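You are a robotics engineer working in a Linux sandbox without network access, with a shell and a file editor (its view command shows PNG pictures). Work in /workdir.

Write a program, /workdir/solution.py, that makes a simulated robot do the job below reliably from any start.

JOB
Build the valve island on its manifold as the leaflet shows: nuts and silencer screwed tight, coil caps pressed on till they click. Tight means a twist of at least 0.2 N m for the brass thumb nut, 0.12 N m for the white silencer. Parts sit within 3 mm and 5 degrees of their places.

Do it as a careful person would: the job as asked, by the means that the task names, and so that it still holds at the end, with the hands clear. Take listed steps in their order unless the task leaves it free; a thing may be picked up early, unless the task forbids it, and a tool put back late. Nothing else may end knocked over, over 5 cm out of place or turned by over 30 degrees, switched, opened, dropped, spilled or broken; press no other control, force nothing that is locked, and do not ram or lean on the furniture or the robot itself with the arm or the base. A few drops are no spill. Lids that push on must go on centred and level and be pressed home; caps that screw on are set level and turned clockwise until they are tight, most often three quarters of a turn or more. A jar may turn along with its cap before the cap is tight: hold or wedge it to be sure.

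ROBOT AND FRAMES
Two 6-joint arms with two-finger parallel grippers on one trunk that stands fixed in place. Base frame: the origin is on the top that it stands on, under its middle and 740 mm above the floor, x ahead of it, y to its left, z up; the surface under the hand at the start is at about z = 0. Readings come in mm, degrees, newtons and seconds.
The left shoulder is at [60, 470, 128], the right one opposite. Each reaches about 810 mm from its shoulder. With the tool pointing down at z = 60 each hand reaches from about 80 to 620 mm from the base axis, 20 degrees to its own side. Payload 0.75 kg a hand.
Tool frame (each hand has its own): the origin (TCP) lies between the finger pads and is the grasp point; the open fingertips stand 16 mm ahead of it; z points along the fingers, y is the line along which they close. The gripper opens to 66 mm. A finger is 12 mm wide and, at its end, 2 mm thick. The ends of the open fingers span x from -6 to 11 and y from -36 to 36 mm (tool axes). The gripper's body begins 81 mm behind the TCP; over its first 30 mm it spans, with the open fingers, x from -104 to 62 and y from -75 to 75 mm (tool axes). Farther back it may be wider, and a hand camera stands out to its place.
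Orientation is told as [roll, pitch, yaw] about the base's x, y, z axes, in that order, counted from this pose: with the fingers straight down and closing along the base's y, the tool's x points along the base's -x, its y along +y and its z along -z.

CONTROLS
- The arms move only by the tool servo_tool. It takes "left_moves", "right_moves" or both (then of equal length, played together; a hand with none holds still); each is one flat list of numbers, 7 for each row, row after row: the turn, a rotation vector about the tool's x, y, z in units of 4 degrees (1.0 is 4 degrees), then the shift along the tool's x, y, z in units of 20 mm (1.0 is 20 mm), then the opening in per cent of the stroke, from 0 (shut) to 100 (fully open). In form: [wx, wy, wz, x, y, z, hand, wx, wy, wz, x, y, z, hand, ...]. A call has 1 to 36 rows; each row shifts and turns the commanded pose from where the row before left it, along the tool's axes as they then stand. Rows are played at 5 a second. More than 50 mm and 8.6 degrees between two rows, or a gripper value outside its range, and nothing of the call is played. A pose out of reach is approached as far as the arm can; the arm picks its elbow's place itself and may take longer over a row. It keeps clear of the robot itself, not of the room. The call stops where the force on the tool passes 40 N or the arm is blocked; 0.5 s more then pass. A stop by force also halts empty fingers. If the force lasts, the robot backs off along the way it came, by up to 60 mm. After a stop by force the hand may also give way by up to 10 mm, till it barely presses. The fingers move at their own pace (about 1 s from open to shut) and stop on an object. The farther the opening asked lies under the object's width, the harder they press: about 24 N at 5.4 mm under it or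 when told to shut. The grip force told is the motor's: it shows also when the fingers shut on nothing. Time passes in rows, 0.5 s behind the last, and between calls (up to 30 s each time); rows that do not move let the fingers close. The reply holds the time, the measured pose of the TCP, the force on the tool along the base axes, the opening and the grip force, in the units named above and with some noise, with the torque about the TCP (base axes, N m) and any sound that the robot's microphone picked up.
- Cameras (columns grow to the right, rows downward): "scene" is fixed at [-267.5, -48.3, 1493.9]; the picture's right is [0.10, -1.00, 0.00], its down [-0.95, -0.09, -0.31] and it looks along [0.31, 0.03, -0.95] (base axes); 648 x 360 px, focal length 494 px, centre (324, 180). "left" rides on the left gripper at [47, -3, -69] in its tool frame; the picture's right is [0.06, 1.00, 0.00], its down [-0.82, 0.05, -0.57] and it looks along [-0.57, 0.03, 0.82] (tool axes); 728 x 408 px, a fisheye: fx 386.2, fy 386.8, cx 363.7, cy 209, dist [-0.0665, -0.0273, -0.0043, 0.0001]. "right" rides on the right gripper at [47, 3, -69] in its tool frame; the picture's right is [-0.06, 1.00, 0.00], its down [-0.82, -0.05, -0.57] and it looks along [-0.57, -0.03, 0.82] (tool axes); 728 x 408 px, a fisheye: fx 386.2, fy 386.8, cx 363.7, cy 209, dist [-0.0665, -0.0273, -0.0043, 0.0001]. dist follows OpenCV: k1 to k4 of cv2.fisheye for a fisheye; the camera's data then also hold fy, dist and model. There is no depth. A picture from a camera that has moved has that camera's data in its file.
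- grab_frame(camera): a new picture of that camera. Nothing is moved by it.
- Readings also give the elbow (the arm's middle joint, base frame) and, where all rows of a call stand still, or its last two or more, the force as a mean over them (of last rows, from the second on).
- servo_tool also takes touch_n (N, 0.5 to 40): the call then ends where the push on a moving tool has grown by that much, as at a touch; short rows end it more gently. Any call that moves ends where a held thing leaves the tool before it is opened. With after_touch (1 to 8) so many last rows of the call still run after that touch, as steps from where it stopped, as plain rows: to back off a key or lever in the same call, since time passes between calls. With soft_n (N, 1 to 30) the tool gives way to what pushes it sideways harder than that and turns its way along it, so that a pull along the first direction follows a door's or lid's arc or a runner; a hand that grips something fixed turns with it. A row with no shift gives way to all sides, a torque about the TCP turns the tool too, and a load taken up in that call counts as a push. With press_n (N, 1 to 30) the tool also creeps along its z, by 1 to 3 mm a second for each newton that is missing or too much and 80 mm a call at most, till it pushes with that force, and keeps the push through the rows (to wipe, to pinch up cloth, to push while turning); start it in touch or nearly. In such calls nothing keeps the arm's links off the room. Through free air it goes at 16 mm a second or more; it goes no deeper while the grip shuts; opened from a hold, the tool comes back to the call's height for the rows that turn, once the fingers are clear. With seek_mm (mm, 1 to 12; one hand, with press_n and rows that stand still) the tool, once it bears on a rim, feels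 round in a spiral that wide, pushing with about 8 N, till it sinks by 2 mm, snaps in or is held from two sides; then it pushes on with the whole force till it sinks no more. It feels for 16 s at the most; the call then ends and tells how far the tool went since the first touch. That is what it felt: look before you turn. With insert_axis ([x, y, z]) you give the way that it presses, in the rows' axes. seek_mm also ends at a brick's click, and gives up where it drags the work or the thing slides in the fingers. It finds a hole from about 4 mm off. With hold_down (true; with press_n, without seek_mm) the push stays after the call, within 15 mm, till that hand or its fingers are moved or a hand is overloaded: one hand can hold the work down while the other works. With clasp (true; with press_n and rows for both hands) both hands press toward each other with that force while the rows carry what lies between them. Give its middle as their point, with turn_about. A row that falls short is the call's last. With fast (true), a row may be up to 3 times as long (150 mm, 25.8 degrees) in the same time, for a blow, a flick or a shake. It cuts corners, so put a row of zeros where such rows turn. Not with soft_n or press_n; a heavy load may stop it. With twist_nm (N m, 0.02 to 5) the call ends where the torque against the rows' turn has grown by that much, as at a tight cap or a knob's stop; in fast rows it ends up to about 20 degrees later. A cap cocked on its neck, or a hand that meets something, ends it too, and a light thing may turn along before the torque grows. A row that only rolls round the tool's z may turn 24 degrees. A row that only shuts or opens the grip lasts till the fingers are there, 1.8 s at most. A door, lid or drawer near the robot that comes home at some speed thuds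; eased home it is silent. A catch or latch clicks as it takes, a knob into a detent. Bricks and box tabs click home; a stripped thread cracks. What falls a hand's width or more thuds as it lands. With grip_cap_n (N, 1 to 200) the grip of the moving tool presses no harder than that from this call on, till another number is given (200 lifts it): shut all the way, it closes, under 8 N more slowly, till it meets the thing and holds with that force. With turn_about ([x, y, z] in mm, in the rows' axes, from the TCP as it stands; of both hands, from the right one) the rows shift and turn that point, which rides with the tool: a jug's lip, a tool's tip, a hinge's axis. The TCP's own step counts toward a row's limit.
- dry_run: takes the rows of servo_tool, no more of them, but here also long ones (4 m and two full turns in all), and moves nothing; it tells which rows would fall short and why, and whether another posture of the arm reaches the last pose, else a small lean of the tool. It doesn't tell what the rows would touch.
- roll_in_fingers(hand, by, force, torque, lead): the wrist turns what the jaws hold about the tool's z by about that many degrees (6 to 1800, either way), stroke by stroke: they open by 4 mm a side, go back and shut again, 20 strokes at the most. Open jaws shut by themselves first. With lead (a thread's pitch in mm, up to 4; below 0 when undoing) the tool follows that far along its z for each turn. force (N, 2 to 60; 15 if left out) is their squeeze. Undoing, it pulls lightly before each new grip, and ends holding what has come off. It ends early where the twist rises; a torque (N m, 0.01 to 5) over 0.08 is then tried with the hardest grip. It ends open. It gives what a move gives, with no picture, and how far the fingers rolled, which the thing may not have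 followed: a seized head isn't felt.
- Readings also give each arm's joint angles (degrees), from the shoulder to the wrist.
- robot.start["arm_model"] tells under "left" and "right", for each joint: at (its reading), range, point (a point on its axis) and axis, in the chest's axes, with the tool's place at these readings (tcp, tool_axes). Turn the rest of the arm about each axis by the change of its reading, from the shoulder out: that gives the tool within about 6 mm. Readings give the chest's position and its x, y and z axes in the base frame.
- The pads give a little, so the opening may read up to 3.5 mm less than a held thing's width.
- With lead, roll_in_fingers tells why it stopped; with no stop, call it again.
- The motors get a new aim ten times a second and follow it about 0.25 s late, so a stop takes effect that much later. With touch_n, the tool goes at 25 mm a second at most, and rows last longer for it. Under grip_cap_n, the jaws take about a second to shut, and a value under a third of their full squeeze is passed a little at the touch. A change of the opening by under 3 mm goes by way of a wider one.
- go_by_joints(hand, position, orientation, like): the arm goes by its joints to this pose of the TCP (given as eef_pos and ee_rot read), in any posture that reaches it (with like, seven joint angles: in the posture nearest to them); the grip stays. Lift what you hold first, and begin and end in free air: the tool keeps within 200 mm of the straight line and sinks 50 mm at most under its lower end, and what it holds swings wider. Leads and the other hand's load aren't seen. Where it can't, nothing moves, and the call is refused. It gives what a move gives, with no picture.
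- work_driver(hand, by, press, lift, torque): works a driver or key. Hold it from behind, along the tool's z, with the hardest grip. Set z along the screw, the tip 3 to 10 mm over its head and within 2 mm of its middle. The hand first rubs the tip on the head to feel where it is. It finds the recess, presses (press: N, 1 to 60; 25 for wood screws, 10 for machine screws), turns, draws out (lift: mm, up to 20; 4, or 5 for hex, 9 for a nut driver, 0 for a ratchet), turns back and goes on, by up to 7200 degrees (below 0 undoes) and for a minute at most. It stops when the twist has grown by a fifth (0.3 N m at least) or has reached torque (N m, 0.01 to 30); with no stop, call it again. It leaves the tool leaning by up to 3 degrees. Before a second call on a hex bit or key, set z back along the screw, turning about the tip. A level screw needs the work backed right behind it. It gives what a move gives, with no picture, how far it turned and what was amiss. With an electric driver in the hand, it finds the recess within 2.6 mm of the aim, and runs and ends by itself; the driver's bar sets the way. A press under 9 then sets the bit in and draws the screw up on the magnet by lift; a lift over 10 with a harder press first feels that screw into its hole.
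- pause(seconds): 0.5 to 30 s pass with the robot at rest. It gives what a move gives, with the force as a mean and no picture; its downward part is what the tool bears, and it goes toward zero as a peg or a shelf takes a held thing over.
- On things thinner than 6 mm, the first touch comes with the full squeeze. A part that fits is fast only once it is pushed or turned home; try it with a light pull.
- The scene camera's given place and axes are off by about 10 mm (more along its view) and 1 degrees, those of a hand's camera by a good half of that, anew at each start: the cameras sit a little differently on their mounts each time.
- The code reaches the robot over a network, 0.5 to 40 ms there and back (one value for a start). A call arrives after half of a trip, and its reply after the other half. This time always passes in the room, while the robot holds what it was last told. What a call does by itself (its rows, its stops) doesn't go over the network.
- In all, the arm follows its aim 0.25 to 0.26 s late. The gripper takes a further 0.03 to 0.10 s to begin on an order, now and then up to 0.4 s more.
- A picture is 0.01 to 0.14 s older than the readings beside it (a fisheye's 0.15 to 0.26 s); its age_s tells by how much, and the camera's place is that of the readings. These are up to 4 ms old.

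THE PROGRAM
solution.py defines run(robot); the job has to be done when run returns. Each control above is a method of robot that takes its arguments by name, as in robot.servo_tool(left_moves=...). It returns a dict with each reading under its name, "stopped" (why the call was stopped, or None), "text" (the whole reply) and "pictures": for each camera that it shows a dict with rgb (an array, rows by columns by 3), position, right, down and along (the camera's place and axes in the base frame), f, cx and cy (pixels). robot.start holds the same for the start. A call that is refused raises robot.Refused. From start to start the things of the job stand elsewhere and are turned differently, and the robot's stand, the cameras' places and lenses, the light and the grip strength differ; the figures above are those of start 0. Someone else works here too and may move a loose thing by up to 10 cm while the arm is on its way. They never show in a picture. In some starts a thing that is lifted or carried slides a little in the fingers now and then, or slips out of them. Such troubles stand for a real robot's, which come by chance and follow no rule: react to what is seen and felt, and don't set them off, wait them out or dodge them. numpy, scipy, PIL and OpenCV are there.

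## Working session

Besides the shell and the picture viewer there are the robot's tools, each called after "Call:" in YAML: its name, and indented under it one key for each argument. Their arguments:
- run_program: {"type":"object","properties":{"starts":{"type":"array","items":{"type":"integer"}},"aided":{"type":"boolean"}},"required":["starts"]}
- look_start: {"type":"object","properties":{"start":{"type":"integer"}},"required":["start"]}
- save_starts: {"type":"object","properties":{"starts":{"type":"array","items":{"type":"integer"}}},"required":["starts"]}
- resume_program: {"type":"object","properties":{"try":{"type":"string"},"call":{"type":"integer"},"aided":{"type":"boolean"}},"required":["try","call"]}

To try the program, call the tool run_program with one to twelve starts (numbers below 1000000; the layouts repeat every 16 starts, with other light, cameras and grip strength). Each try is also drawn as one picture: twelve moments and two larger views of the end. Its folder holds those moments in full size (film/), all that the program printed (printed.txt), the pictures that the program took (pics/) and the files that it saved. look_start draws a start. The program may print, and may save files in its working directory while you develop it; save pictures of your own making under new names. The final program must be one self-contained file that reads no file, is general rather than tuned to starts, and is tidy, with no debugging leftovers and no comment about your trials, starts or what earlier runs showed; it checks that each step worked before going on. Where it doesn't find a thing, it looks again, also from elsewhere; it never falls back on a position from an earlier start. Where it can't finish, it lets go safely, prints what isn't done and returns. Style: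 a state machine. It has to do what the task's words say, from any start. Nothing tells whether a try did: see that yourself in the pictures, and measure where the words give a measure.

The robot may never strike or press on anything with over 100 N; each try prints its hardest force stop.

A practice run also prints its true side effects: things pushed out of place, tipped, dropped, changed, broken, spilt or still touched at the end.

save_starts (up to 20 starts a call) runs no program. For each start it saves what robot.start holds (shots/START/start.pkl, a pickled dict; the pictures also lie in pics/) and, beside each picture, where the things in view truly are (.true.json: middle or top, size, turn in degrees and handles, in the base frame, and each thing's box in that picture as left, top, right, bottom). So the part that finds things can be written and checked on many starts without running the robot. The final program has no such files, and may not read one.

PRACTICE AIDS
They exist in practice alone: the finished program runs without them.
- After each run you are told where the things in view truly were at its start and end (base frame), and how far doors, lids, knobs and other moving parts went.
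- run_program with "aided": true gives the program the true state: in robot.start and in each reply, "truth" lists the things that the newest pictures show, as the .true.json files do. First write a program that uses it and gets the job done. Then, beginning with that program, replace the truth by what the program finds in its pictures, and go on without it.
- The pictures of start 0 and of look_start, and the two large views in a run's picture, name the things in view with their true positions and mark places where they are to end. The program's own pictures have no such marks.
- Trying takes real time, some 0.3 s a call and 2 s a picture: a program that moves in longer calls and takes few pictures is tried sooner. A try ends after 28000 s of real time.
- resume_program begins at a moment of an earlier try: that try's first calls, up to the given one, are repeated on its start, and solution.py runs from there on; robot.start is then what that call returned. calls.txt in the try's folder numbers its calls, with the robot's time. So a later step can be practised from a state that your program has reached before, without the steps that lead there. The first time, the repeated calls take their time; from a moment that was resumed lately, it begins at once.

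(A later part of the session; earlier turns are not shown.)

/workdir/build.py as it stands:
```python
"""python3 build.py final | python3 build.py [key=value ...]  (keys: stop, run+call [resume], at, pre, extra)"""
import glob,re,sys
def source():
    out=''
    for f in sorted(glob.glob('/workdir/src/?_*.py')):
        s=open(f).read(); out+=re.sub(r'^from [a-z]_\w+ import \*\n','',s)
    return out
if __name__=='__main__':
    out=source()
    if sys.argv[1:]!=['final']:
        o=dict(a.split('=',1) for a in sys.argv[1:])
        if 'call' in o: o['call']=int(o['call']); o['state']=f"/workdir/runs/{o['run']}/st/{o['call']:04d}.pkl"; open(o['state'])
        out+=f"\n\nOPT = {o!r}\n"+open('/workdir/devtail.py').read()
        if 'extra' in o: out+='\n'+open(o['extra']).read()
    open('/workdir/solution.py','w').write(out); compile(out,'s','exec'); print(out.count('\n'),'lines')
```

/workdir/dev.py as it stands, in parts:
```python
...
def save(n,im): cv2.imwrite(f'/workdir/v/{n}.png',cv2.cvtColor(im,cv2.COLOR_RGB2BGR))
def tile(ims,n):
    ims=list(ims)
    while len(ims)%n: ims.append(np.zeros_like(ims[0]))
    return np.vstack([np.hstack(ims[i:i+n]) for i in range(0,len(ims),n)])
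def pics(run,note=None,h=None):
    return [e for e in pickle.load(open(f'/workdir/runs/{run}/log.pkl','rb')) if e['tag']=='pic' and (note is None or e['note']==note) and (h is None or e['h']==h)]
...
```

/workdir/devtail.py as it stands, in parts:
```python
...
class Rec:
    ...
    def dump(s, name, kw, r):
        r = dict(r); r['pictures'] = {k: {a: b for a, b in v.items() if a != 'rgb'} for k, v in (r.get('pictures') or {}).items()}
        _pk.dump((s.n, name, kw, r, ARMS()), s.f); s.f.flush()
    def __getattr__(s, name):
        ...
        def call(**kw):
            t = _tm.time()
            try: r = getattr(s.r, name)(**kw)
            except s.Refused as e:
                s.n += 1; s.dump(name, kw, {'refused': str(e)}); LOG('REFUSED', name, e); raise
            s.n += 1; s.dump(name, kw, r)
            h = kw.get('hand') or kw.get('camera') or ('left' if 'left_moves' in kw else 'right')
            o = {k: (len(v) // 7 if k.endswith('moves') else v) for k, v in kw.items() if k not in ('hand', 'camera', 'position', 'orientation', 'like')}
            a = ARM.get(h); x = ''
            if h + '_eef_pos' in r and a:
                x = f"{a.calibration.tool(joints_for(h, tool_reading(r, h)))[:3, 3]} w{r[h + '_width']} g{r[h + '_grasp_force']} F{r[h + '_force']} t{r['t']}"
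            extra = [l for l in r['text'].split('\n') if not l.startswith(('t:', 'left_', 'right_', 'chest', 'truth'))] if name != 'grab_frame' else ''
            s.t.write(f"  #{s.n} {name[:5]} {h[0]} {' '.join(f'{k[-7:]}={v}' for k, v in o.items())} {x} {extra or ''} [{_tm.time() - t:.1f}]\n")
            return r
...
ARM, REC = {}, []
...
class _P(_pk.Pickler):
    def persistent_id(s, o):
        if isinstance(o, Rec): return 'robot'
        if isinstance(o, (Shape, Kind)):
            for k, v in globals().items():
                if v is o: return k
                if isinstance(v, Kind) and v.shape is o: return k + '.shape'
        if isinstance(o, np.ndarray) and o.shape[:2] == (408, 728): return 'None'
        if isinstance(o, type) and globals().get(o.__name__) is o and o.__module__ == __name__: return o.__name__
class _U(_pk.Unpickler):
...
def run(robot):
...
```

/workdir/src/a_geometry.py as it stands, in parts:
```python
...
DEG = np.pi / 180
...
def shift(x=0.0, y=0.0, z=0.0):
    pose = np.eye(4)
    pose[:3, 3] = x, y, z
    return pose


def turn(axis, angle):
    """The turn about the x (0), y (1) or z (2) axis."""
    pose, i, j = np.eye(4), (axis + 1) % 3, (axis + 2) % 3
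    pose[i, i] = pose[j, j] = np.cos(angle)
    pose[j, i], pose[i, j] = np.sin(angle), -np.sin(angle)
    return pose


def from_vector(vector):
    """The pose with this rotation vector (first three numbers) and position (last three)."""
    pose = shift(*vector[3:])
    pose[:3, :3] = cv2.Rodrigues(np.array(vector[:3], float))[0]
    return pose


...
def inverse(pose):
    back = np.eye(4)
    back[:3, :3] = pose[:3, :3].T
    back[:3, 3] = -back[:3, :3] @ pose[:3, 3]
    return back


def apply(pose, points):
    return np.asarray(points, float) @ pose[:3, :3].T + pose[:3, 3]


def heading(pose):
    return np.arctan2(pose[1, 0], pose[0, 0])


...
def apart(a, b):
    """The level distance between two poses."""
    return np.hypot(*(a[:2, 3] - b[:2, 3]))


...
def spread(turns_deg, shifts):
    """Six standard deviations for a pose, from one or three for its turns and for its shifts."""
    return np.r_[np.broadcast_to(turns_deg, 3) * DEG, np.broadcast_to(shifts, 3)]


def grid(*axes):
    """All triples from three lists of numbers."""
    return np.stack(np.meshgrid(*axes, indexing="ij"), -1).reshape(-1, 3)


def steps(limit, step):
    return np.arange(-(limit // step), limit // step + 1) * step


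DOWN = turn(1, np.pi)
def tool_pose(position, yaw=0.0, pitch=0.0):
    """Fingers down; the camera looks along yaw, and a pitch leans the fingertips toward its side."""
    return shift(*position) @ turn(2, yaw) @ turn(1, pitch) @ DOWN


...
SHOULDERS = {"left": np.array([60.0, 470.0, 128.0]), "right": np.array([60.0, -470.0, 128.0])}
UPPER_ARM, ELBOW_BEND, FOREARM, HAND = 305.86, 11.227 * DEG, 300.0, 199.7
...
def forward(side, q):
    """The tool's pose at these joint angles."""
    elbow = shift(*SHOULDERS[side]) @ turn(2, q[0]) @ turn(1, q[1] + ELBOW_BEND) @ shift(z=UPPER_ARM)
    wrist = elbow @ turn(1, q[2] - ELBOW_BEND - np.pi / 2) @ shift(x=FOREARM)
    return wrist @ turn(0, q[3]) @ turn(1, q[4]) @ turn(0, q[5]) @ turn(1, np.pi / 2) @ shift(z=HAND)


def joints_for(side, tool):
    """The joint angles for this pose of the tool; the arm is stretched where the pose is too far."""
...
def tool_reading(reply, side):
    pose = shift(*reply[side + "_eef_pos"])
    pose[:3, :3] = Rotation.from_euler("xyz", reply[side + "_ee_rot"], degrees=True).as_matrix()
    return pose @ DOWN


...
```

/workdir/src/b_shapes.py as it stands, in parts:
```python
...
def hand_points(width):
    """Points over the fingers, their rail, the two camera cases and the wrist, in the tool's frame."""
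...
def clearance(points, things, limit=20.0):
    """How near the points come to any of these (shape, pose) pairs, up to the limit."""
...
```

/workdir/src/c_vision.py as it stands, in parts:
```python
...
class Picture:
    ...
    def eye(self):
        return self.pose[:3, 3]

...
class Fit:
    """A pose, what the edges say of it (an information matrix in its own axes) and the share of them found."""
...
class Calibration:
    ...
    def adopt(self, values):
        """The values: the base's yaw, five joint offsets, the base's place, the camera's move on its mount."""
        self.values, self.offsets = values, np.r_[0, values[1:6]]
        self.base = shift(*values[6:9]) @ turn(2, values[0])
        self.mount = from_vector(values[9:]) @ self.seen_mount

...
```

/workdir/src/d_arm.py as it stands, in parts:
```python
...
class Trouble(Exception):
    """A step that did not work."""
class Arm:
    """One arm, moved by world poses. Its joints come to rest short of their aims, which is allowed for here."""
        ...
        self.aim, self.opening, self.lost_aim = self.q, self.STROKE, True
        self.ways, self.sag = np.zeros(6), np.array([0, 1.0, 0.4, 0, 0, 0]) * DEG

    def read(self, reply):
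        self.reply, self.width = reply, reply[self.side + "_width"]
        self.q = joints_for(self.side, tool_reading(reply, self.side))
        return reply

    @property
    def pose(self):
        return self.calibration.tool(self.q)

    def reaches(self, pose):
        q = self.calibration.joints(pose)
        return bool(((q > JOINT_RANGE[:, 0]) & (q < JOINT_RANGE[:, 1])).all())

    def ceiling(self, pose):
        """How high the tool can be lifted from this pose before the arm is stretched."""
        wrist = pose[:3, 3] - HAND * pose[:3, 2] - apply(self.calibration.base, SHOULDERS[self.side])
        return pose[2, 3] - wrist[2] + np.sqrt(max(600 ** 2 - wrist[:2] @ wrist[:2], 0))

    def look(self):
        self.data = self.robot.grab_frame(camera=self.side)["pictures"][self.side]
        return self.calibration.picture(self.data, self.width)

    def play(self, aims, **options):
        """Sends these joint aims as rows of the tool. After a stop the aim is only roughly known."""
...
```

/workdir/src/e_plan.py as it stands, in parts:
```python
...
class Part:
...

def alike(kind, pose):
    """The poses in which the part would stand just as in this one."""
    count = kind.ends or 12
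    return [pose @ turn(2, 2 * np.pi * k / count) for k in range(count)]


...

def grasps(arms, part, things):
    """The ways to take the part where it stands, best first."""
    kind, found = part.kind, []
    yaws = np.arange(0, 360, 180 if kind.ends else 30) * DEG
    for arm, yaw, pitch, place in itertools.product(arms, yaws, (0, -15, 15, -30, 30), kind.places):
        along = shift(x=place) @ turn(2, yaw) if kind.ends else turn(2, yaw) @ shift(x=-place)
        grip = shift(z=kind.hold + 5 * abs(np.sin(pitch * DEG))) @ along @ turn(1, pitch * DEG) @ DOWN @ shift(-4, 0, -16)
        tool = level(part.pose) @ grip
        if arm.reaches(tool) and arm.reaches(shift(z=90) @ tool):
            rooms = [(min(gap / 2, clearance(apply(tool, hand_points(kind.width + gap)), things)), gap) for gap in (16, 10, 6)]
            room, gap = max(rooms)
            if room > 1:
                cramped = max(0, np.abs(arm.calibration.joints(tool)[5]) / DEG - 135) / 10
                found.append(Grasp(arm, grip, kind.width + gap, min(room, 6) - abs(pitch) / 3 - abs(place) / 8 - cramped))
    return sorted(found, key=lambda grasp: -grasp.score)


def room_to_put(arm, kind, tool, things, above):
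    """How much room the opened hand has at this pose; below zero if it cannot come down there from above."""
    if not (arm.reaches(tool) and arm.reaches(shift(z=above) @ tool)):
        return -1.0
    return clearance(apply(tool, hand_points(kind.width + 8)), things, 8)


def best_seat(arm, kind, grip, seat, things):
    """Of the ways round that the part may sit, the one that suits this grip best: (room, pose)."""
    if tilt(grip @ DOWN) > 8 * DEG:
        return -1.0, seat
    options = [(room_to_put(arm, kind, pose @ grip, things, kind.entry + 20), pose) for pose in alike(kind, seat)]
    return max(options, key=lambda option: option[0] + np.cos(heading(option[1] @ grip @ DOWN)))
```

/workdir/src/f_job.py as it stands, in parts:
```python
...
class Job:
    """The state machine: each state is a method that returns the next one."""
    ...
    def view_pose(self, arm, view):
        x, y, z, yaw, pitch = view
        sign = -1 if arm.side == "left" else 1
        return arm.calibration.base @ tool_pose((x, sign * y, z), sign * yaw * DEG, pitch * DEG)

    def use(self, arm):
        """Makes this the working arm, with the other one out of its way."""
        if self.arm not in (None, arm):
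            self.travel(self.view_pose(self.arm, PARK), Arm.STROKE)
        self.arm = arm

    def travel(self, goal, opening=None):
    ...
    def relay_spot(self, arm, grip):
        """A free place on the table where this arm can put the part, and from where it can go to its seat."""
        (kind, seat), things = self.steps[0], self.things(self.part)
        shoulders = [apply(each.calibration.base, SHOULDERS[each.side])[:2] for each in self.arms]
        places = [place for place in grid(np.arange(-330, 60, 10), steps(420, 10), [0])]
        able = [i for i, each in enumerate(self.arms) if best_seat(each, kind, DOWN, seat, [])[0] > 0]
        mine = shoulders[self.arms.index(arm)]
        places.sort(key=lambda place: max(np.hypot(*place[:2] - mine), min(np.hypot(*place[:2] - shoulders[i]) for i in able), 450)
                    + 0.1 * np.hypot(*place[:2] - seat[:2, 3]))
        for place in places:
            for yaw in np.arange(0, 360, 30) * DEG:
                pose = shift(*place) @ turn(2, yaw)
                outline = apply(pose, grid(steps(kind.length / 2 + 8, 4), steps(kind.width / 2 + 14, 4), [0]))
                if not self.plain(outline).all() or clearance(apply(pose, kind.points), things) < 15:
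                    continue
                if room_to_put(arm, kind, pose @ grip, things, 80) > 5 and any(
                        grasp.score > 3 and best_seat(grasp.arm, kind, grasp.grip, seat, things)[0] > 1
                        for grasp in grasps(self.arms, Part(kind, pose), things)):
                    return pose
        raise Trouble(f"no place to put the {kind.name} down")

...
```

```bash
cd /workdir; sed -i 's/(q > JOINT_RANGE\[:, 0\]) \& (q < JOINT_RANGE\[:, 1\])/(q > JOINT_RANGE[0]) \& (q < JOINT_RANGE[1])/' src/d_arm.py
cat > fake.py <<'E'
"""kinematic stand-in robot with ideal vision, for logic tests"""
import sys,os,pickle,copy,numpy as np
from scipy.spatial.transform import Rotation
np.set_printoptions(precision=2,suppress=True,linewidth=200)
def load(opt={}):
    import build
    G={'__name__':'sol'}; src=build.source()+f"\n\nOPT = {opt!r}\n"+open('/workdir/devtail.py').read()
    open('/tmp/sol.py','w').write(src); import types; m=types.ModuleType('sol'); sys.modules['sol']=m; exec(compile(src,'/tmp/sol.py','exec'),m.__dict__); return m
class Fake:
    class Refused(Exception): pass
    def __init__(s,m,start):
        s.m=m; s.start=start; s.cmd={h:m.tool_reading(start,h) for h in m.SHOULDERS}; s.w={h:66. for h in s.cmd}; s.t=0; s.held=lambda:0
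    def reply(s):
        r=dict(s.start,stopped=None,text='',t=round(s.t,1),pictures={})
        for h,T in s.cmd.items():
            a=s.m.ARM.get(h); q=s.m.joints_for(h,T)
            if a: q=q+a.sag-a.ways*a.FRICTION
            T=s.m.forward(h,q); r[h+'_eef_pos']=T[:3,3].tolist(); r[h+'_ee_rot']=Rotation.from_matrix((T@s.m.DOWN)[:3,:3]).as_euler('xyz',degrees=True).tolist(); r[h+'_width']=round(max(s.w[h],s.held()),1)
        return r
    def servo_tool(s,left_moves=None,right_moves=None,**k):
        for h,R in (('left',left_moves),('right',right_moves)):
            if R:
                R=np.reshape(R,(-1,7)); assert len(R)<=36
                for r in R:
                    assert np.linalg.norm(r[:3])*4<=8.6 and np.linalg.norm(r[3:6])*20<=50,r
                    s.cmd[h]=s.cmd[h]@s.m.from_vector(r[:6]*s.m.spread(4,20)); s.w[h]=r[6]*.66; s.t+=.2
        s.t+=.5; return s.reply()
    def go_by_joints(s,hand,position,orientation,like=None):
        s.cmd[hand]=s.m.tool_reading({hand+'_eef_pos':position,hand+'_ee_rot':orientation},hand); return s.reply()
    def grab_frame(s,camera): return dict(text='',pictures={camera:s.start['pictures'][camera]})
E
cat > t6.py <<'E'
from fake import *
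import time
m=load(); os.makedirs('/tmp/f',exist_ok=True); st=pickle.load(open('shots/1/start.pkl','rb')); sys.path.insert(0,'src'); C=pickle.load(open('v/cal.pkl','rb')); os.chdir('/tmp/f')
r=m.Rec(Fake(m,st)); m.REC[:]=[r]; job=m.Job(r)
for a in job.arms:
    job.use(a); job.travel(job.view_pose(a,m.PARK))
for a in job.arms: a.calibration.adopt(C[1,a.side].values)
job.fixed=[(m.ROBOT,a.calibration.base),(m.MANIFOLD,np.eye(4)),(m.LEAFLET,m.shift(x=130)@m.LEAFLET_LEAN)]
for a in job.arms:
    job.use(a)
    for v in m.SURVEY_VIEWS+m.FIRST_VIEWS: t=time.time(); job.travel(job.view_pose(a,v),66); print(round(time.time()-t,2),end=' ')
print(open('trace.txt').read()[-1500:])
E
python3 t6.py
```

```text
0.2 0.22 0.2 0.22 0.21 0.16 0.09 0.1 0.1 Traceback (most recent call last):
  File "/workdir/t6.py", line 11, in <module>
    for v in m.SURVEY_VIEWS+m.FIRST_VIEWS: t=time.time(); job.travel(job.view_pose(a,v),66); print(round(time.time()-t,2),end=' ')
                                                          ~~~~~~~~~~^^^^^^^^^^^^^^^^^^^^^^^
  File "/tmp/sol.py", line 1086, in travel
    poses = route(arm, goal, points, self.things(self.part) if holding else self.things())
  File "/tmp/sol.py", line 991, in route
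    raise Trouble(f"the {arm.side} arm has no free way")
sol.Trouble: the left arm has no free way
```

```bash
cd /workdir; python3 - <<'E'
from fake import *
m=load()
for v in m.SURVEY_VIEWS+m.FIRST_VIEWS+[m.PARK,m.FINGER_VIEW,(260,-140,290,55,15),(180,-130,280,25,0)]:
    T=m.tool_pose(v[:3],v[3]*m.DEG,v[4]*m.DEG); print(v,(m.joints_for('right',T)/m.DEG).round())
E
python3 - <<'E'
import sys; sys.path.insert(0,'/workdir'); 
from dev import *
ims=[pics(f'006_start{s}','survey',h)[5]['pic']['rgb'] for s in (0,1,3) for h in ('left','right')]
save('a',tile(ims,2))
E
```

```text
(220, -140, 340, -90, 30) [ 55. -13.  88.  17.  80. 146.]
(300, -420, 300, -90, 30) [-12. -21. 103.  30. 103.  84.]
(340, -380, 300, -30, 15) [ 11.  -4.  82.  11. 113.  44.]
(300, -300, 300, 60, 15) [ 39.  -2.  80.  -6. 116. -23.]
(300, -300, 300, 120, 15) [ 45. -10.  88. -15. 105. -78.]
(240, -110, 290, 30, 10) [ 61.  17.  55.   6. 116.  33.]
(240, -110, 290, 30, 10) [ 61.  17.  55.   6. 116.  33.]
(200, -120, 260, 40, 0) [68.  4. 79. -0. 97. 28.]
(220, -140, 330, 10, 10) [ 60.  10.  58.   9. 118.  54.]
(280, -150, 300, 60, 15) [ 56.  20.  50.  -1. 125.  -5.]
(270, -410, 270, 0, 10) [ 14. -20. 103.   2. 107.  14.]
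(250, -250, 220, 0, 25) [ 39.  -1.  97.  16. 104.  40.]
(260, -140, 290, 55, 15) [ 58.  18.  54.   1. 122.   4.]
(180, -130, 280, 25, 0) [ 71.   1.  79.  -0. 100.  46.]
```

View /workdir/v/a.png

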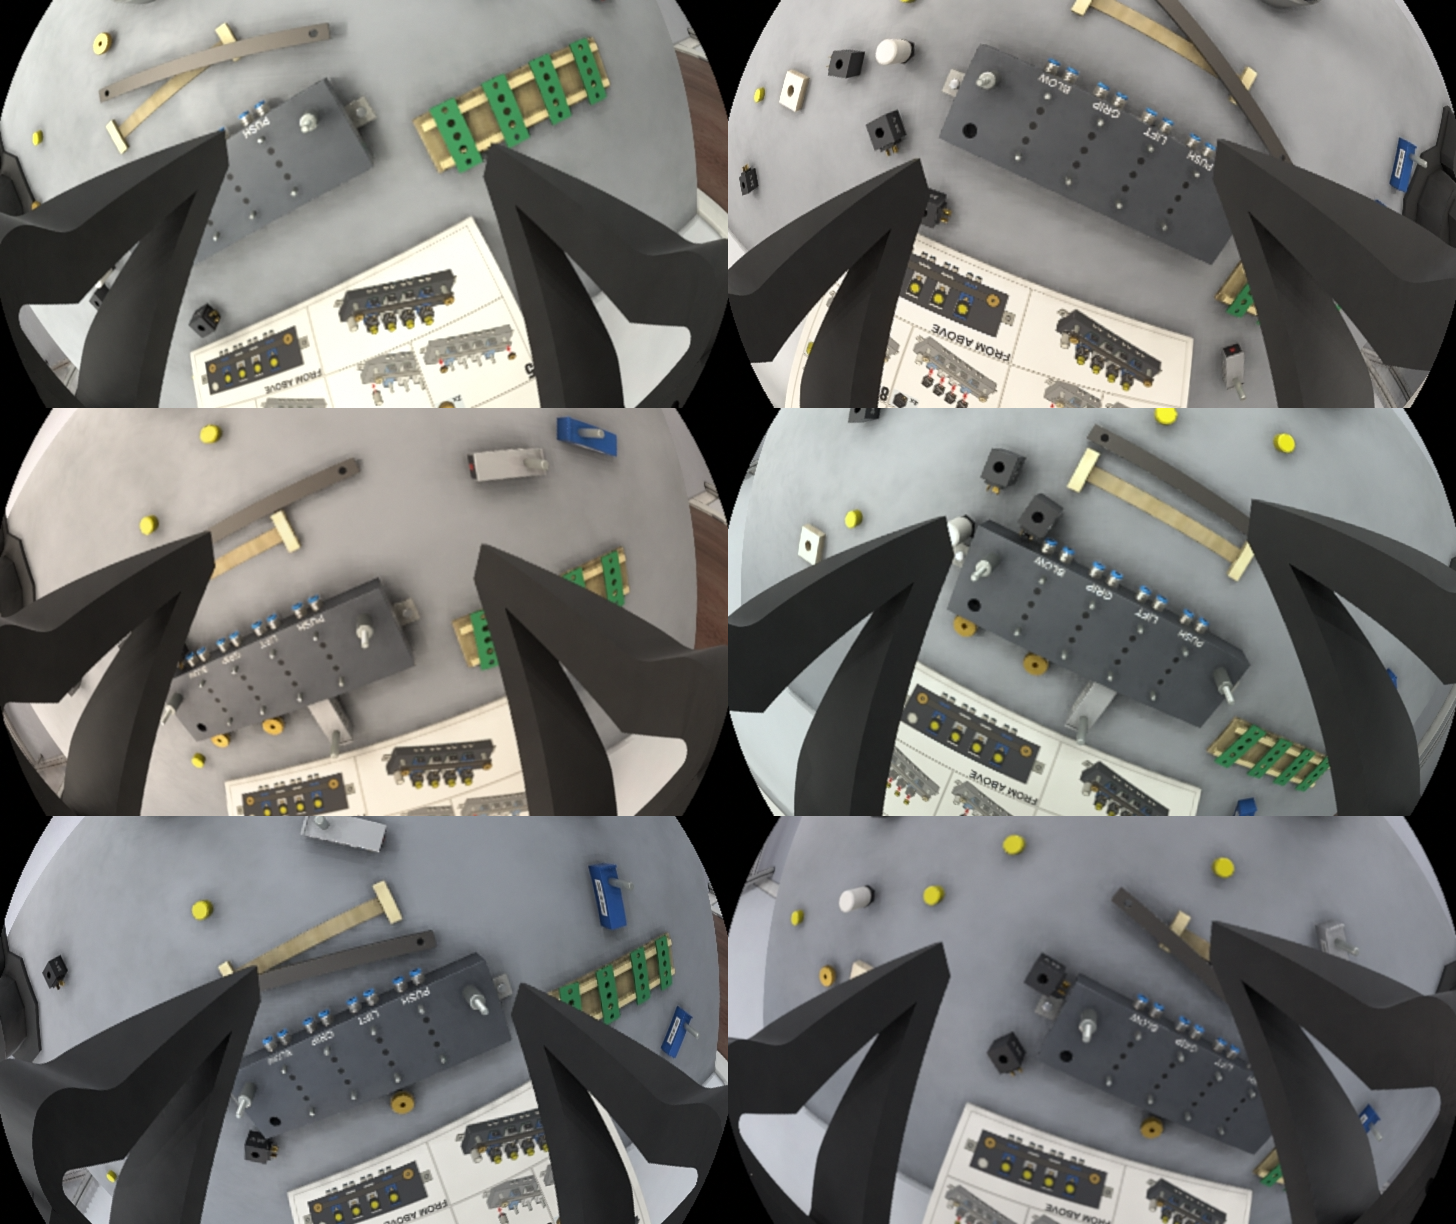

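```bash
cd /workdir; sed -i 's/^FIRST_VIEWS = .*/FIRST_VIEWS = [(300, -120, 240, 15, 10), (240, -110, 290, 30, 10), (300, -220, 280, 80, 15), (220, -140, 330, 10, 10)]/' src/f_job.py; python3 t6.py | cut -c1-150| tail -12; python3 build.py stop="len(job.steps)<=18"
```

```text
  #17 servo l t_moves=10 [-100.57  469.45  269.59] w66.0 g0.0 F[-0.5, 0.0, 0.4] t37.9 [''] [0.0]
  #18 servo r t_moves=18 [-144.65  -83.12  343.01] w66.0 g0.0 F[1.5, 0.9, -0.5] t42.0 [''] [0.0]
  #19 servo r t_moves=10 [ -63.74 -362.86  303.01] w66.0 g0.0 F[1.5, 0.9, -0.5] t44.5 [''] [0.0]
  #20 servo r t_moves=12 [ -23.87 -322.73  303.01] w66.0 g0.0 F[1.5, 0.9, -0.5] t47.4 [''] [0.0]
  #21 servo r t_moves=16 [ -64.13 -242.86  303.01] w66.0 g0.0 F[1.5, 0.9, -0.5] t51.1 [''] [0.0]
  #22 servo r t_moves=12 [ -64.13 -242.86  303.01] w66.0 g0.0 F[1.5, 0.9, -0.5] t54.0 [''] [0.0]
  #23 servo r t_moves=16 [-124.75  -53.06  293.01] w66.0 g0.0 F[1.5, 0.9, -0.5] t57.7 [''] [0.0]
  #24 servo r t_moves=5 [-64.71 -62.86 243.01] w66.0 g0.0 F[1.5, 0.9, -0.5] t59.2 [''] [0.0]
  #25 servo r t_moves=5 [-124.75  -53.06  293.01] w66.0 g0.0 F[1.5, 0.9, -0.5] t60.7 [''] [0.0]
  #26 servo r t_moves=10 [ -64.39 -162.86  283.01] w66.0 g0.0 F[1.5, 0.9, -0.5] t63.2 [''] [0.0]
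  #27 servo r t_moves=14 [-144.65  -83.12  333.01] w66.0 g0.0 F[1.5, 0.9, -0.5] t66.5 [''] [0.0]

1427 lines
```

Call:
run_program:
  starts: [1]
  aided: true

```text
start 1: the program ran to its end; ended at 130 s after 69 calls; force stops 0; side effects: none; picture: runs/011_start1/film.png
truly, at the start (base frame, mm): green seal plate middle [430.0, 339.0, 16.0], turned -90.0 degrees; blue valve middle [264.0, 356.0, 32.0], turned 154.0 degrees; black coil middle [277.0, -204.0, 15.0], turned 93.0 degrees; green seal plate middle [430.0, 283.0, 16.0], turned -90.0 degrees; silver valve middle [266.0, 248.0, 32.0], turned -13.0 degrees; black coil middle [302.0, -155.0, 15.0], turned 81.0 degrees; green seal plate middle [430.0, 227.0, 16.0], turned -90.0 degrees; silver valve middle [451.0, -25.0, 32.0], turned -92.0 degrees; black coil middle [204.0, -296.0, 15.0], turned 175.0 degrees; green seal plate middle [429.0, 169.0, 16.0], turned -96.0 degrees; blue valve middle [551.0, 291.0, 32.0], turned 122.0 degrees; black coil middle [260.0, -390.0, 15.0], turned -68.0 degrees; clamp bar middle [213.0, -17.0, 4.0], turned -91.0 degrees; yellow coil cap middle [121.0, 7.0, 7.0], turned 137.0 degrees; yellow coil cap middle [164.0, -101.0, 7.0], turned -174.0 degrees; yellow coil cap middle [387.0, -354.0, 7.0], turned 4.0 degrees
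truly, at the end (base frame, mm): green seal plate middle [430.0, 339.0, 16.0], turned -90.0 degrees; blue valve middle [264.0, 356.0, 32.0], turned 154.0 degrees; black coil middle [277.0, -204.0, 15.0], turned 93.0 degrees; green seal plate middle [430.0, 283.0, 16.0], turned -90.0 degrees; silver valve middle [266.0, 248.0, 32.0], turned -13.0 degrees; black coil middle [302.0, -155.0, 15.0], turned 81.0 degrees; green seal plate middle [430.0, 227.0, 16.0], turned -90.0 degrees; silver valve middle [451.0, -25.0, 32.0], turned -92.0 degrees; black coil middle [204.0, -296.0, 15.0], turned 175.0 degrees; green seal plate middle [429.0, 169.0, 16.0], turned -96.0 degrees; blue valve middle [551.0, 291.0, 32.0], turned 122.0 degrees; black coil middle [260.0, -390.0, 15.0], turned -68.0 degrees; clamp bar middle [213.0, -17.0, 4.0], turned -91.0 degrees; yellow coil cap middle [121.0, 7.0, 7.0], turned 137.0 degrees; yellow coil cap middle [164.0, -101.0, 7.0], turned -174.0 degrees; yellow coil cap middle [387.0, -354.0, 7.0], turned 4.0 degrees
py", line 1309, in run
    job.run(job.calibrate)
    ~~~~~~~^^^^^^^^^^^^^^^
  File "solution.py", line 1062, in run
    state = state()
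  File "solution.py", line 1408, in state
    try: return f(job)
                ~^^^^^
  File "solution.py", line 1196, in choose
    self.spot = None if direct else self.relay_spot(self.grasp.arm, self.grasp.grip)
                                    ~~~~~~~~~~~~~~~^^^^^^^^^^^^^^^^^^^^^^^^^^^^^^^^^
  File "solution.py", line 1218, in relay_spot
    raise Trouble(f"no place to put the {kind.name} down")
<run_path>.Trouble: no place to put the seal plate down

real 660 cpu 565 calls 69
```

```bash
cd /workdir; cut -c1-190 runs/011_start1/trace.txt | grep -v "grab_" | head -90
```

```text
== calibrate @0 real 0 cpu 1 seal plate[ 0. 72.] part 
  #1 go_by l  [335.  109.6 242. ] w65.8 g0.1 F[-0.2, -0.5, 2.0] t0.8  [0.5]
  #2 servo l t_moves=11 [267.6 410.6 274.5] w65.8 g0.0 F[2.3, -0.3, 1.4] t3.9 ["left joints allow a turn about the tool's z of: [190.0, -160.0]"] [1.3]
  #3 servo l t_moves=2 [271.8 409.2 267.1] w65.8 g0.0 F[-0.1, -0.6, 3.7] t5.1 ["left joints allow a turn about the tool's z of: [180.0, -160.0]"] [0.6]
  #4 go_by r  [ 325.4 -134.8  242.8] w66.2 g0.0 F[-1.8, -1.6, 0.6] t5.8  [0.5]
  #5 servo r t_moves=10 [ 267.  -412.2  271.6] w66.2 g0.0 F[4.5, 1.5, 1.8] t8.7 ["right joints allow a turn about the tool's z of: [160.0, -180.0]"] [1.1]
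  #6 servo r t_moves=2 [ 271. -409.  268.] w66.2 g0.1 F[-3.0, -1.3, -3.5] t10.0 ["right joints allow a turn about the tool's z of: [160.0, -190.0]"] [0.6]
  #7 servo l t_moves=6 [251.6 248.8 216.3] w65.8 g0.1 F[-2.8, 2.9, -1.4] t12.0 ["left joints allow a turn about the tool's z of: [210.0, -130.0]"] [1.0]
  #8 servo l t_moves=3 [252.2 248.1 216.7] w23.3 g0.0 F[-2.8, 2.3, -1.3] t13.7 ["left joints allow a turn about the tool's z of: [210.0, -130.0]"] [1.0]
  #10 servo l t_moves=3 [252.3 247.9 216.8] w65.9 g0.1 F[-2.5, 2.4, -0.6] t15.5 ["left joints allow a turn about the tool's z of: [210.0, -130.0]"] [0.7]
    fit shape s0.99 n308 at [ 3.22 -5.02 -2.41  0.19] tilt 0.7 d [ 0.55  0.49  0.18  0.22 -0.02 -0.41]
  #12 servo l t_moves=6 [299.1 120.8 239.9] w65.9 g0.0 F[-4.0, 6.0, -3.6] t18.3 ["left joints allow a turn about the tool's z of: [210.0, -130.0]"] [1.0]
    fit manifold s0.45 n357 at [402.33 -43.5    7.55  13.14] tilt 3.0 d [-1.88 -2.4  -1.9  -2.19  2.14  7.55]
    fit manifold s0.36 n368 at [339.21 -47.77  -6.23 -17.03] tilt 1.1 d [ 1.13  0.07  0.97  4.86 -1.33 -6.23]
    fit manifold s0.42 n354 at [404.4  -48.41   3.76  11.8 ] tilt 5.8 d [-3.91 -4.35  2.65  4.59  0.89  3.76]
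  #14 servo l t_moves=5 [239.1 110.3 292.9] w65.9 g0.0 F[-0.9, 0.6, -3.8] t21.8 ["left joints allow a turn about the tool's z of: [200.0, -140.0]"] [1.2]
    fit manifold s0.88 n640 at [375.02 -51.13  -1.01  -1.43] tilt 2.0 d [ 1.39 -1.44 -1.41  0.02 -1.13 -1.01]
    fit manifold s0.89 n640 at [375.03 -51.14  -1.03  -1.44] tilt 2.0 d [ 1.41 -1.39  1.58  0.09 -1.14 -1.03]
    fit manifold s0.42 n632 at [362.86 -50.02   1.04   3.84] tilt 4.1 d [ 1.19 -3.87  0.88  2.86 -0.17  1.04]
  #16 servo l t_moves=12 [-52.91 155.6  121.22] w65.9 g0.0 F[0.0, -1.3, 3.0] t27.2 ["left joints allow a turn about the tool's z of: [160.0, -190.0]"] [1.9]
    fit manifold s0.84 n561 at [ 0.3   3.09 -1.12 -0.29] tilt 0.2 d [ 0.23  0.03 -0.29  0.3  -0.91 -1.12]
  #18 servo l t_moves=14 [-97.21  26.25 108.83] w65.9 g0.1 F[-4.9, 10.9, -2.4] t31.2 ["left joints allow a turn about the tool's z of: [230.0, -110.0]"] [1.4]
    fit manifold s0.98 n291 at [-1.73 -0.57  0.39  0.07] tilt 0.1 d [-0.    0.1   0.07  0.27 -0.57  0.39]
  #20 servo l t_moves=12 [-37.62  17.46 133.04] w65.9 g0.0 F[-1.2, 1.0, 0.3] t35.0 ["left joints allow a turn about the tool's z of: [290.0, -50.0]"] [1.3]
    fit manifold s0.87 n407 at [ 0.83  0.03 -0.23  0.03] tilt 0.2 d [-0.17  0.09  0.03 -1.17  0.03 -0.23]
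  #22 servo l t_moves=16 [-119.29   70.65   75.77] w65.9 g0.0 F[2.1, -8.6, -1.4] t39.3 ["left joints allow a turn about the tool's z of: [230.0, -120.0]"] [1.5]
    fit manifold s0.98 n392 at [-0.92 -0.4   0.55  0.37] tilt 0.2 d [ 0.23  0.04  0.37 -0.92 -0.4   0.55]
  #24 servo l t_moves=18 [ 36.43 125.49 139.81] w65.9 g0.1 F[-6.8, 10.4, -2.1] t44.1 ["left joints allow a turn about the tool's z of: [100.0, -240.0]"] [1.8]
    fit manifold s0.59 n477 at [16.12  2.61  3.38 -0.25] tilt 1.5 d [ 1.   -1.06 -0.25  2.12  2.61  3.38]
  #26 servo l t_moves=22 [-104.04  470.61  276.39] w65.9 g0.0 F[3.4, -0.9, 1.9] t49.4 ["left joints allow a turn about the tool's z of: [180.0, -160.0]"] [2.1]
  #27 servo r t_moves=6 [ 249.4 -249.6  222.8] w66.2 g0.1 F[-3.4, -2.8, -1.3] t51.4 ["right joints allow a turn about the tool's z of: [130.0, -210.0]"] [0.8]
  #28 servo r t_moves=3 [ 249.5 -249.3  222.9] w22.6 g0.1 F[-3.8, -3.0, -1.4] t53.2 ["right joints allow a turn about the tool's z of: [130.0, -210.0]"] [0.7]
  #30 servo r t_moves=3 [ 249.7 -249.1  222.8] w66.1 g0.2 F[-2.8, -2.8, -1.5] t55.0 ["right joints allow a turn about the tool's z of: [130.0, -210.0]"] [0.7]
    fit shape s0.84 n308 at [14.45  2.28 -8.89 -0.39] tilt 0.8 d [-0.8   0.24 -0.39  2.45  1.28 -6.89]
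  #32 servo r t_moves=6 [ 299.6 -117.1  235.8] w66.1 g0.1 F[-4.4, -6.8, -3.7] t57.4 ["right joints allow a turn about the tool's z of: [130.0, -210.0]"] [1.0]
    fit manifold s0.88 n518 at [372.04 -45.96   4.98  -1.1 ] tilt 1.7 d [ 1.71 -0.34  1.9  -2.91 -1.12  4.98]
    fit manifold s0.87 n518 at [372.08 -45.97   4.92  -1.11] tilt 1.7 d [ 1.67 -0.43 -1.11  2.08 -0.97  4.92]
    fit manifold s0.33 n491 at [363.75 -46.48   5.35   2.54] tilt 1.1 d [-0.56 -1.   -0.46 -1.06  3.58  5.35]
  #34 servo r t_moves=12 [ -54.42 -162.87  132.69] w66.1 g0.1 F[5.1, 6.1, 0.4] t62.1 ["right joints allow a turn about the tool's z of: [200.0, -150.0]"] [1.7]
    fit manifold s0.92 n587 at [ 0.72  1.66 -0.65 -0.11] tilt 0.2 d [ 0.15  0.01 -0.11  0.72  1.66 -0.65]
  #36 servo r t_moves=14 [-106.27  -30.33  117.04] w66.1 g0.0 F[-3.0, -5.8, -2.0] t66.1 ["right joints allow a turn about the tool's z of: [110.0, -230.0]"] [1.5]
    fit manifold s0.96 n426 at [-3.53  0.93  0.23  0.06] tilt 0.3 d [ 0.23  0.17  0.06 -1.53  0.93  0.23]
  #38 servo r t_moves=12 [-43.77  57.82 142.24] w66.1 g0.1 F[-5.9, -8.6, -2.2] t69.5 ["right joints allow a turn about the tool's z of: [50.0, -290.0]"] [1.3]
    fit manifold s0.91 n536 at [-1.3   0.64  0.37 -0.24] tilt 0.5 d [ 0.06  0.45 -0.24 -1.3   0.64  0.37]
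  #40 servo r t_moves=16 [-127.05  -73.03   84.55] w66.1 g0.1 F[2.7, 4.4, -0.4] t73.8 ["right joints allow a turn about the tool's z of: [110.0, -230.0]"] [1.6]
    fit manifold s0.96 n435 at [-0.97  2.3   1.01 -0.35] tilt 0.1 d [-0.08 -0.11 -0.35 -0.97  0.3   1.01]
  #42 servo r t_moves=18 [  40.47 -131.38  151.09] w66.1 g0.1 F[-4.9, -4.9, -2.0] t78.5 ["right joints allow a turn about the tool's z of: [240.0, -100.0]"] [1.7]
    fit manifold s0.78 n587 at [-0.06 -0.83 -0.33  0.02] tilt 0.0 d [-0.    0.01  0.02 -0.06  1.17 -0.33]
  #44 servo r t_moves=22 [ -98.5  -354.56  272.44] w66.1 g0.1 F[5.1, 0.8, 1.2] t84.1 ["right joints allow a turn about the tool's z of: [160.0, -190.0]"] [2.1]
== survey @44 real 71 cpu 16 seal plate[ 0. 72.] part 
  #45 servo r t_moves=18 [-144.02  -81.48  335.69] w66.1 g0.0 F[-1.9, -3.3, -3.2] t88.5 ["right joints allow a turn about the tool's z of: [20.0, -320.0]"] [1.7]
  #47 servo r t_moves=10 [ -67.27 -364.59  299.44] w66.1 g0.1 F[-3.0, 1.0, -3.8] t91.2 ["right joints allow a turn about the tool's z of: [90.0, -260.0]"] [1.1]
  #49 servo r t_moves=12 [ -24.52 -322.25  298.2 ] w66.1 g0.0 F[-4.7, -0.6, -3.9] t94.4 ["right joints allow a turn about the tool's z of: [130.0, -220.0]"] [1.4]
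  #51 servo r t_moves=16 [ -66.49 -243.69  299.34] w66.1 g0.1 F[-3.9, -2.5, -4.6] t98.4 ["right joints allow a turn about the tool's z of: [190.0, -150.0]"] [1.7]
  #53 servo r t_moves=12 [ -65.72 -244.51  300.43] w66.1 g0.1 F[4.4, 3.9, 3.9] t101.5 ["right joints allow a turn about the tool's z of: [250.0, -90.0]"] [1.2]
  #55 servo r t_moves=16 [-126.56  -51.37  286.57] w66.1 g0.1 F[-3.8, -7.6, -4.8] t105.4 ["right joints allow a turn about the tool's z of: [140.0, -210.0]"] [1.6]
  #57 servo r t_moves=10 [ -99.   -355.07  270.76] w66.1 g0.2 F[4.1, 0.7, 2.5] t108.1 ["right joints allow a turn about the tool's z of: [160.0, -190.0]"] [1.2]
  #58 servo l t_moves=18 [-147.41  195.88  333.47] w65.9 g0.0 F[-1.6, 2.0, -3.3] t112.4 ["left joints allow a turn about the tool's z of: [320.0, -30.0]"] [1.8]
  #60 servo l t_moves=10 [-71.7  479.81 300.2 ] w65.9 g0.1 F[-3.5, -1.2, -3.6] t115.1 ["left joints allow a turn about the tool's z of: [250.0, -90.0]"] [1.1]
  #62 servo l t_moves=12 [-28.49 439.88 299.15] w65.9 g0.1 F[-4.8, 0.4, -3.5] t118.4 ["left joints allow a turn about the tool's z of: [210.0, -130.0]"] [1.4]
  #64 servo l t_moves=18 [-69.16 359.15 299.45] w65.9 g0.0 F[-2.4, 3.2, -2.4] t123.0 ["left joints allow a turn about the tool's z of: [150.0, -200.0]"] [1.9]
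  #66 servo l t_moves=12 [-71.27 360.49 302.82] w65.9 g0.0 F[3.6, -4.3, 2.5] t126.1 ["left joints allow a turn about the tool's z of: [90.0, -250.0]"] [1.3]
  #68 servo l t_moves=16 [-128.38  167.55  285.44] w65.9 g0.1 F[-3.9, 6.2, -4.3] t130.1 ["left joints allow a turn about the tool's z of: [200.0, -140.0]"] [1.7]
  found seal plate [ 59. 395.  13.   0.] [ 58. 224.  10.  -6.] [ 60. 339.  13.   0.] [ 60. 284.  12.  -0.] 2.1s
  found blue valve [-108.  411.    0. -116.] [ 178.  346.   -2. -148.] 2.4s
  found coil cap [  91. -194.   -1.   -0.] [-206.  -46.   -1.   -0.] [  15. -304.   -0.   -0.] [-249.   61.   -0.   -0.] 2.1s
  found brass nut [ 69. -44.  -1.  -0.] [  63. -125.   -1.   -0.] 2.0s
  found clamp bar [-152.   28.   14.   89.] 7.5s
  found coil [-167. -247.   -1.  -95.] [-107. -337.   -0.   22.] [-100. -151.   -1. -177.] [ -73. -100.   -1.  171.] 11.4s
  found silencer [ -31. -164.   -1.    0.] 2.1s
  found silver valve [-104.  305.    1.   77.] [82. 30.  0. -2.] 3.1s
== choose @69 real 146 cpu 55 seal plate[ 0. 72.] part 
!!  choose Trouble('no place to put the seal plate down')
Traceback (most recent call last):
  File "solution.py", line 1424, in run
    else: _run(rec)
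          ~~~~^^^^^
  File "solution.py", line 1309, in run
    job.run(job.calibrate)
    ~~~~~~~^^^^^^^^^^^^^^^
  File "solution.py", line 1062, in run
    state = state()
  File "solution.py", line 1408, in state
    try: return f(job)
                ~^^^^^
  File "solution.py", line 1196, in choose
    self.spot = None if direct else self.relay_spot(self.grasp.arm, self.grasp.grip)
                                    ~~~~~~~~~~~~~~~^^^^^^^^^^^^^^^^^^^^^^^^^^^^^^^^^
  File "solution.py", line 1218, in relay_spot
    raise Trouble(f"no place to put the {kind.name} down")
```

```bash
cd /workdir; python3 - <<'E'
p='/workdir/src/e_plan.py'; s=open(p).read()
s=s.replace("return clearance(apply(tool, hand_points(kind.width + 8)), things, 8)","return clearance(apply(shift(z=4) @ tool, hand_points(kind.width + 8)), things, 8)")
s=s.replace('''    kind, found = part.kind, []
''','''    kind, found, things = part.kind, [], around(part.pose, things)
''')
s=s.replace('''    options = [(room_to_put''','''    things = around(seat, things)
    options = [(room_to_put''')
s=s.replace('''def alike(kind, pose):''','''def around(pose, things, radius=170.0):
    """The things that a hand at this pose might touch."""
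    return [(shape, own) for shape, own in things if apart(pose, own) < radius + np.linalg.norm(shape.bounds)]


def alike(kind, pose):''')
open(p,'w').write(s)
p='/workdir/src/f_job.py'; s=open(p).read()
a=s.index("        shoulders = [apply(each"); b=s.index("        raise Trouble(f\"no place to put")
s=s[:a]+'''        takers = [each for each in self.arms if each.reaches(shift(z=70) @ seat @ DOWN) or each.reaches(shift(z=70) @ seat @ turn(2, np.pi) @ DOWN)]
        places = grid(np.arange(-330, 60, 8), steps(420, 8), [0])
        far = np.maximum(arm.radius(places), np.min([each.radius(places) for each in takers], axis=0))
        places = places[np.argsort(np.maximum(far, 500) + 0.1 * np.hypot(*(places - seat[:3, 3]).T[:2]))[:(far < 575).sum()]]
        outline, tries = grid(steps(kind.length / 2 + 6, 4), steps(kind.width / 2 + 12, 4), [0]), 0
        for place, yaw in itertools.product(places[self.plain(places)], np.arange(0, 360, 30) * DEG):
            pose = shift(*place) @ turn(2, yaw)
            if (self.plain(apply(pose, outline)).all() and room_to_put(arm, kind, pose @ grip, things, 80) > 5
                    and clearance(apply(pose, kind.points), things) > 15):
                if any(grasp.score > 3 and best_seat(grasp.arm, kind, grasp.grip, seat, things)[0] > 1
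                       for grasp in grasps(takers, Part(kind, pose), things, pitches=(0,))):
                    return pose
                tries += 1
                if tries > 100:
                    break
'''+s[b:]
open(p,'w').write(s)
p='/workdir/src/e_plan.py'; s=open(p).read()
s=s.replace("def grasps(arms, part, things):","def grasps(arms, part, things, pitches=(0, -15, 15, -30, 30)):").replace("yaws, (0, -15, 15, -30, 30), kind.places","yaws, pitches, kind.places")
open(p,'w').write(s)
p='/workdir/src/d_arm.py'; s=open(p).read()
s=s.replace('''    def ceiling(self, pose):
        """How high the tool can be lifted from this pose before the arm is stretched."""
        wrist = pose[:3, 3] - HAND * pose[:3, 2] - apply(self.calibration.base, SHOULDERS[self.side])
''','''    @property
    def shoulder(self):
        return apply(self.calibration.base, SHOULDERS[self.side])

    def radius(self, places):
        return np.linalg.norm((places - self.shoulder)[..., :2], axis=-1)

    def ceiling(self, pose):
        """How high the tool can be lifted from this pose before the arm is stretched."""
        wrist = pose[:3, 3] - HAND * pose[:3, 2] - self.shoulder
''')
open(p,'w').write(s)
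p='/workdir/devtail.py'; s=open(p).read()
s=s.replace("if not l.startswith(('t:', 'left_', 'right_', 'chest', 'truth'))]","if l and not l.startswith(('t:', 'left_', 'right_', 'chest', 'truth', 'left joints', 'right joints'))]")
open(p,'w').write(s)
E
cat > t7.py <<'E'
# offline logic test from a saved state with ideal vision
from fake import *
import time,glob
def prep(m,run,call,out='/tmp/f'):
    os.makedirs(out,exist_ok=True); os.chdir(out)
    st=pickle.load(open(f"/workdir/shots/{int(run.split('start')[1])%16}/start.pkl",'rb')); f=Fake(m,st); r=m.Rec(f); m.REC[:]=[r]
    job,name=m._U(open(f'/workdir/runs/{run}/st/{call:04d}.pkl','rb')).load()
    for a in job.arms: m.ARM[a.side]=a; f.cmd[a.side]=m.forward(a.side,a.aim)
    f.held=lambda: job.part.kind.width if job.part and job.arm.opening==0 else 0
    class P:
        def __init__(s,a): s.pose=a.pose@a.calibration.mount
    m.Arm.look=lambda a:P(a)
    m.fit=lambda views,pose,*a,**k:m.Fit(pose,np.eye(6),.9,100)
    m.examine=lambda p,kind,pose,*a,**k:m.Fit(pose,np.eye(6),.9 if abs(m.heading(m.inverse(pose)@job.part.pose))<.1 else .3,100)
    return job,name
if __name__=='__main__':
    m=load(); job,name=prep(m,sys.argv[1],int(sys.argv[2]))
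    try: job.run(getattr(job,name))
    except m.Trouble as e: print(e)
    print(''.join(l for l in open('trace.txt') if l.startswith(('== ap','== mo','== pu','!!'))))
E
time python3 t7.py 011_start1 69
```

```text
== approach @0 real 0 cpu 1 seal plate[ 0. 72.] part [ 58.31 224.2    9.68  -6.1 ]
== mount @8 real 1 cpu 2 seal plate[ 0. 72.] part [ 58.31 224.2    9.68  -6.1 ]
== approach @15 real 1 cpu 3 seal plate[ 0. 24.] part [ 60.35 283.71  12.39  -0.08]
== put_down @24 real 2 cpu 3 seal plate[ 0. 24.] part [ 60.35 283.71  12.39  -0.08]
== approach @29 real 2 cpu 4 seal plate[ 0. 24.] part [-234.    8.    0.   -0.]
== mount @38 real 3 cpu 4 seal plate[ 0. 24.] part [-234.    8.    0.   -0.]
== approach @45 real 4 cpu 5 seal plate[  0. -24.] part [ 59.95 338.78  13.14   0.02]
== put_down @55 real 4 cpu 5 seal plate[  0. -24.] part [ 59.95 338.78  13.14   0.02]
== approach @60 real 5 cpu 6 seal plate[  0. -24.] part [-234.    8.    0.   -0.]
== mount @69 real 5 cpu 7 seal plate[  0. -24.] part [-234.    8.    0.   -0.]
== approach @76 real 6 cpu 7 seal plate[  0. -72.] part [ 58.58 395.33  12.73   0.04]
== put_down @86 real 7 cpu 8 seal plate[  0. -72.] part [ 58.58 395.33  12.73   0.04]
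== approach @91 real 8 cpu 9 seal plate[  0. -72.] part [-234.    8.    0.    0.]
== mount @100 real 8 cpu 10 seal plate[  0. -72.] part [-234.    8.    0.    0.]
== approach @107 real 9 cpu 10 blue valve[ 0. 72.] part [ 178.32  345.91   -1.53 -148.24]
== mount @117 real 10 cpu 11 blue valve[ 0. 72.] part [ 178.32  345.91   -1.53 -148.24]
== approach @124 real 11 cpu 12 silver valve[ 0. 24.] part [-104.26  304.64    0.65   77.36]
== put_down @133 real 11 cpu 13 silver valve[ 0. 24.] part [-104.26  304.64    0.65   77.36]
== approach @138 real 13 cpu 14 silver valve[ 0. 24.] part [-234.    8.    0.   -0.]
== mount @148 real 13 cpu 14 silver valve[ 0. 24.] part [-234.    8.    0.   -0.]
== approach @155 real 14 cpu 15 silver valve[  0. -24.] part [81.6  30.36  0.24 -2.11]
== put_down @164 real 15 cpu 16 silver valve[  0. -24.] part [81.6  30.36  0.24 -2.11]
== approach @169 real 15 cpu 16 silver valve[  0. -24.] part [  22.02 -216.03    0.   -150.02]
== mount @177 real 16 cpu 17 silver valve[  0. -24.] part [  22.02 -216.03    0.   -150.02]
== approach @184 real 17 cpu 18 blue valve[  0. -72.] part [-108.22  410.67    0.08 -116.26]
== put_down @194 real 18 cpu 19 blue valve[  0. -72.] part [-108.22  410.67    0.08 -116.26]
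== approach @199 real 18 cpu 20 blue valve[  0. -72.] part [-234.    8.    0.   -0.]
== mount @209 real 19 cpu 20 blue valve[  0. -72.] part [-234.    8.    0.   -0.]
== approach @216 real 19 cpu 21 clamp bar[-22.   0.] part [-152.29   27.78   14.26   89.04]
== mount @225 real 20 cpu 21 clamp bar[-22.   0.] part [-152.29   27.78   14.26   89.04]
== approach @233 real 23 cpu 24 brass nut[-22. 120.] part [  62.91 -124.55   -0.98   -0.  ]
== put_down @242 real 23 cpu 24 brass nut[-22. 120.] part [  62.91 -124.55   -0.98   -0.  ]
== approach @247 real 26 cpu 27 brass nut[-22. 120.] part [-202.   72.    0.   -0.]
== mount @256 real 26 cpu 27 brass nut[-22. 120.] part [-202.   72.    0.   -0.]
== approach @263 real 28 cpu 29 brass nut[ -22. -120.] part [ 68.92 -44.28  -0.58  -0.  ]
== mount @272 real 28 cpu 29 brass nut[ -22. -120.] part [ 68.92 -44.28  -0.58  -0.  ]
== approach @279 real 30 cpu 31 silencer[  27. -120.] part [ -31.06 -163.87   -0.54    0.  ]
== mount @288 real 30 cpu 31 silencer[  27. -120.] part [ -31.06 -163.87   -0.54    0.  ]
== approach @295 real 31 cpu 32 coil[17. 72.] part [ -99.64 -150.92   -1.14 -176.51]
== put_down @304 real 31 cpu 32 coil[17. 72.] part [ -99.64 -150.92   -1.14 -176.51]
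== approach @309 real 32 cpu 33 coil[17. 72.] part [-210.   24.    0.  150.]
== mount @318 real 32 cpu 33 coil[17. 72.] part [-210.   24.    0.  150.]
== approach @325 real 33 cpu 34 coil[17. 24.] part [-167.33 -246.98   -1.19  -94.92]
== mount @335 real 34 cpu 35 coil[17. 24.] part [-167.33 -246.98   -1.19  -94.92]
== approach @342 real 34 cpu 35 coil[ 17. -24.] part [-106.57 -337.28   -0.15   21.67]
== mount @351 real 35 cpu 36 coil[ 17. -24.] part [-106.57 -337.28   -0.15   21.67]
== approach @358 real 36 cpu 37 coil[ 17. -72.] part [ -72.92 -100.01   -1.15  171.21]
== mount @367 real 37 cpu 38 coil[ 17. -72.] part [ -72.92 -100.01   -1.15  171.21]
== approach @374 real 40 cpu 41 coil cap[17. 72.] part [-249.44   61.29   -0.39   -0.  ]
== mount @384 real 40 cpu 41 coil cap[17. 72.] part [-249.44   61.29   -0.39   -0.  ]
== approach @391 real 43 cpu 44 coil cap[17. 24.] part [  90.6  -194.35   -0.52   -0.  ]
== mount @400 real 43 cpu 45 coil cap[17. 24.] part [  90.6  -194.35   -0.52   -0.  ]
== approach @407 real 45 cpu 47 coil cap[ 17. -24.] part [-205.68  -46.28   -0.58   -0.  ]
== mount @416 real 46 cpu 47 coil cap[ 17. -24.] part [-205.68  -46.28   -0.58   -0.  ]
== approach @423 real 47 cpu 48 coil cap[ 17. -72.] part [  14.88 -303.53   -0.48   -0.  ]
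== mount @432 real 48 cpu 49 coil cap[ 17. -72.] part [  14.88 -303.53   -0.48   -0.  ]

real	0m49.322s
user	0m48.747s
sys	0m0.599s
```

```bash
cd /workdir; python3 build.py stop="len(job.steps)<=18" run=011_start1 call=69
```

```text
1439 lines
```

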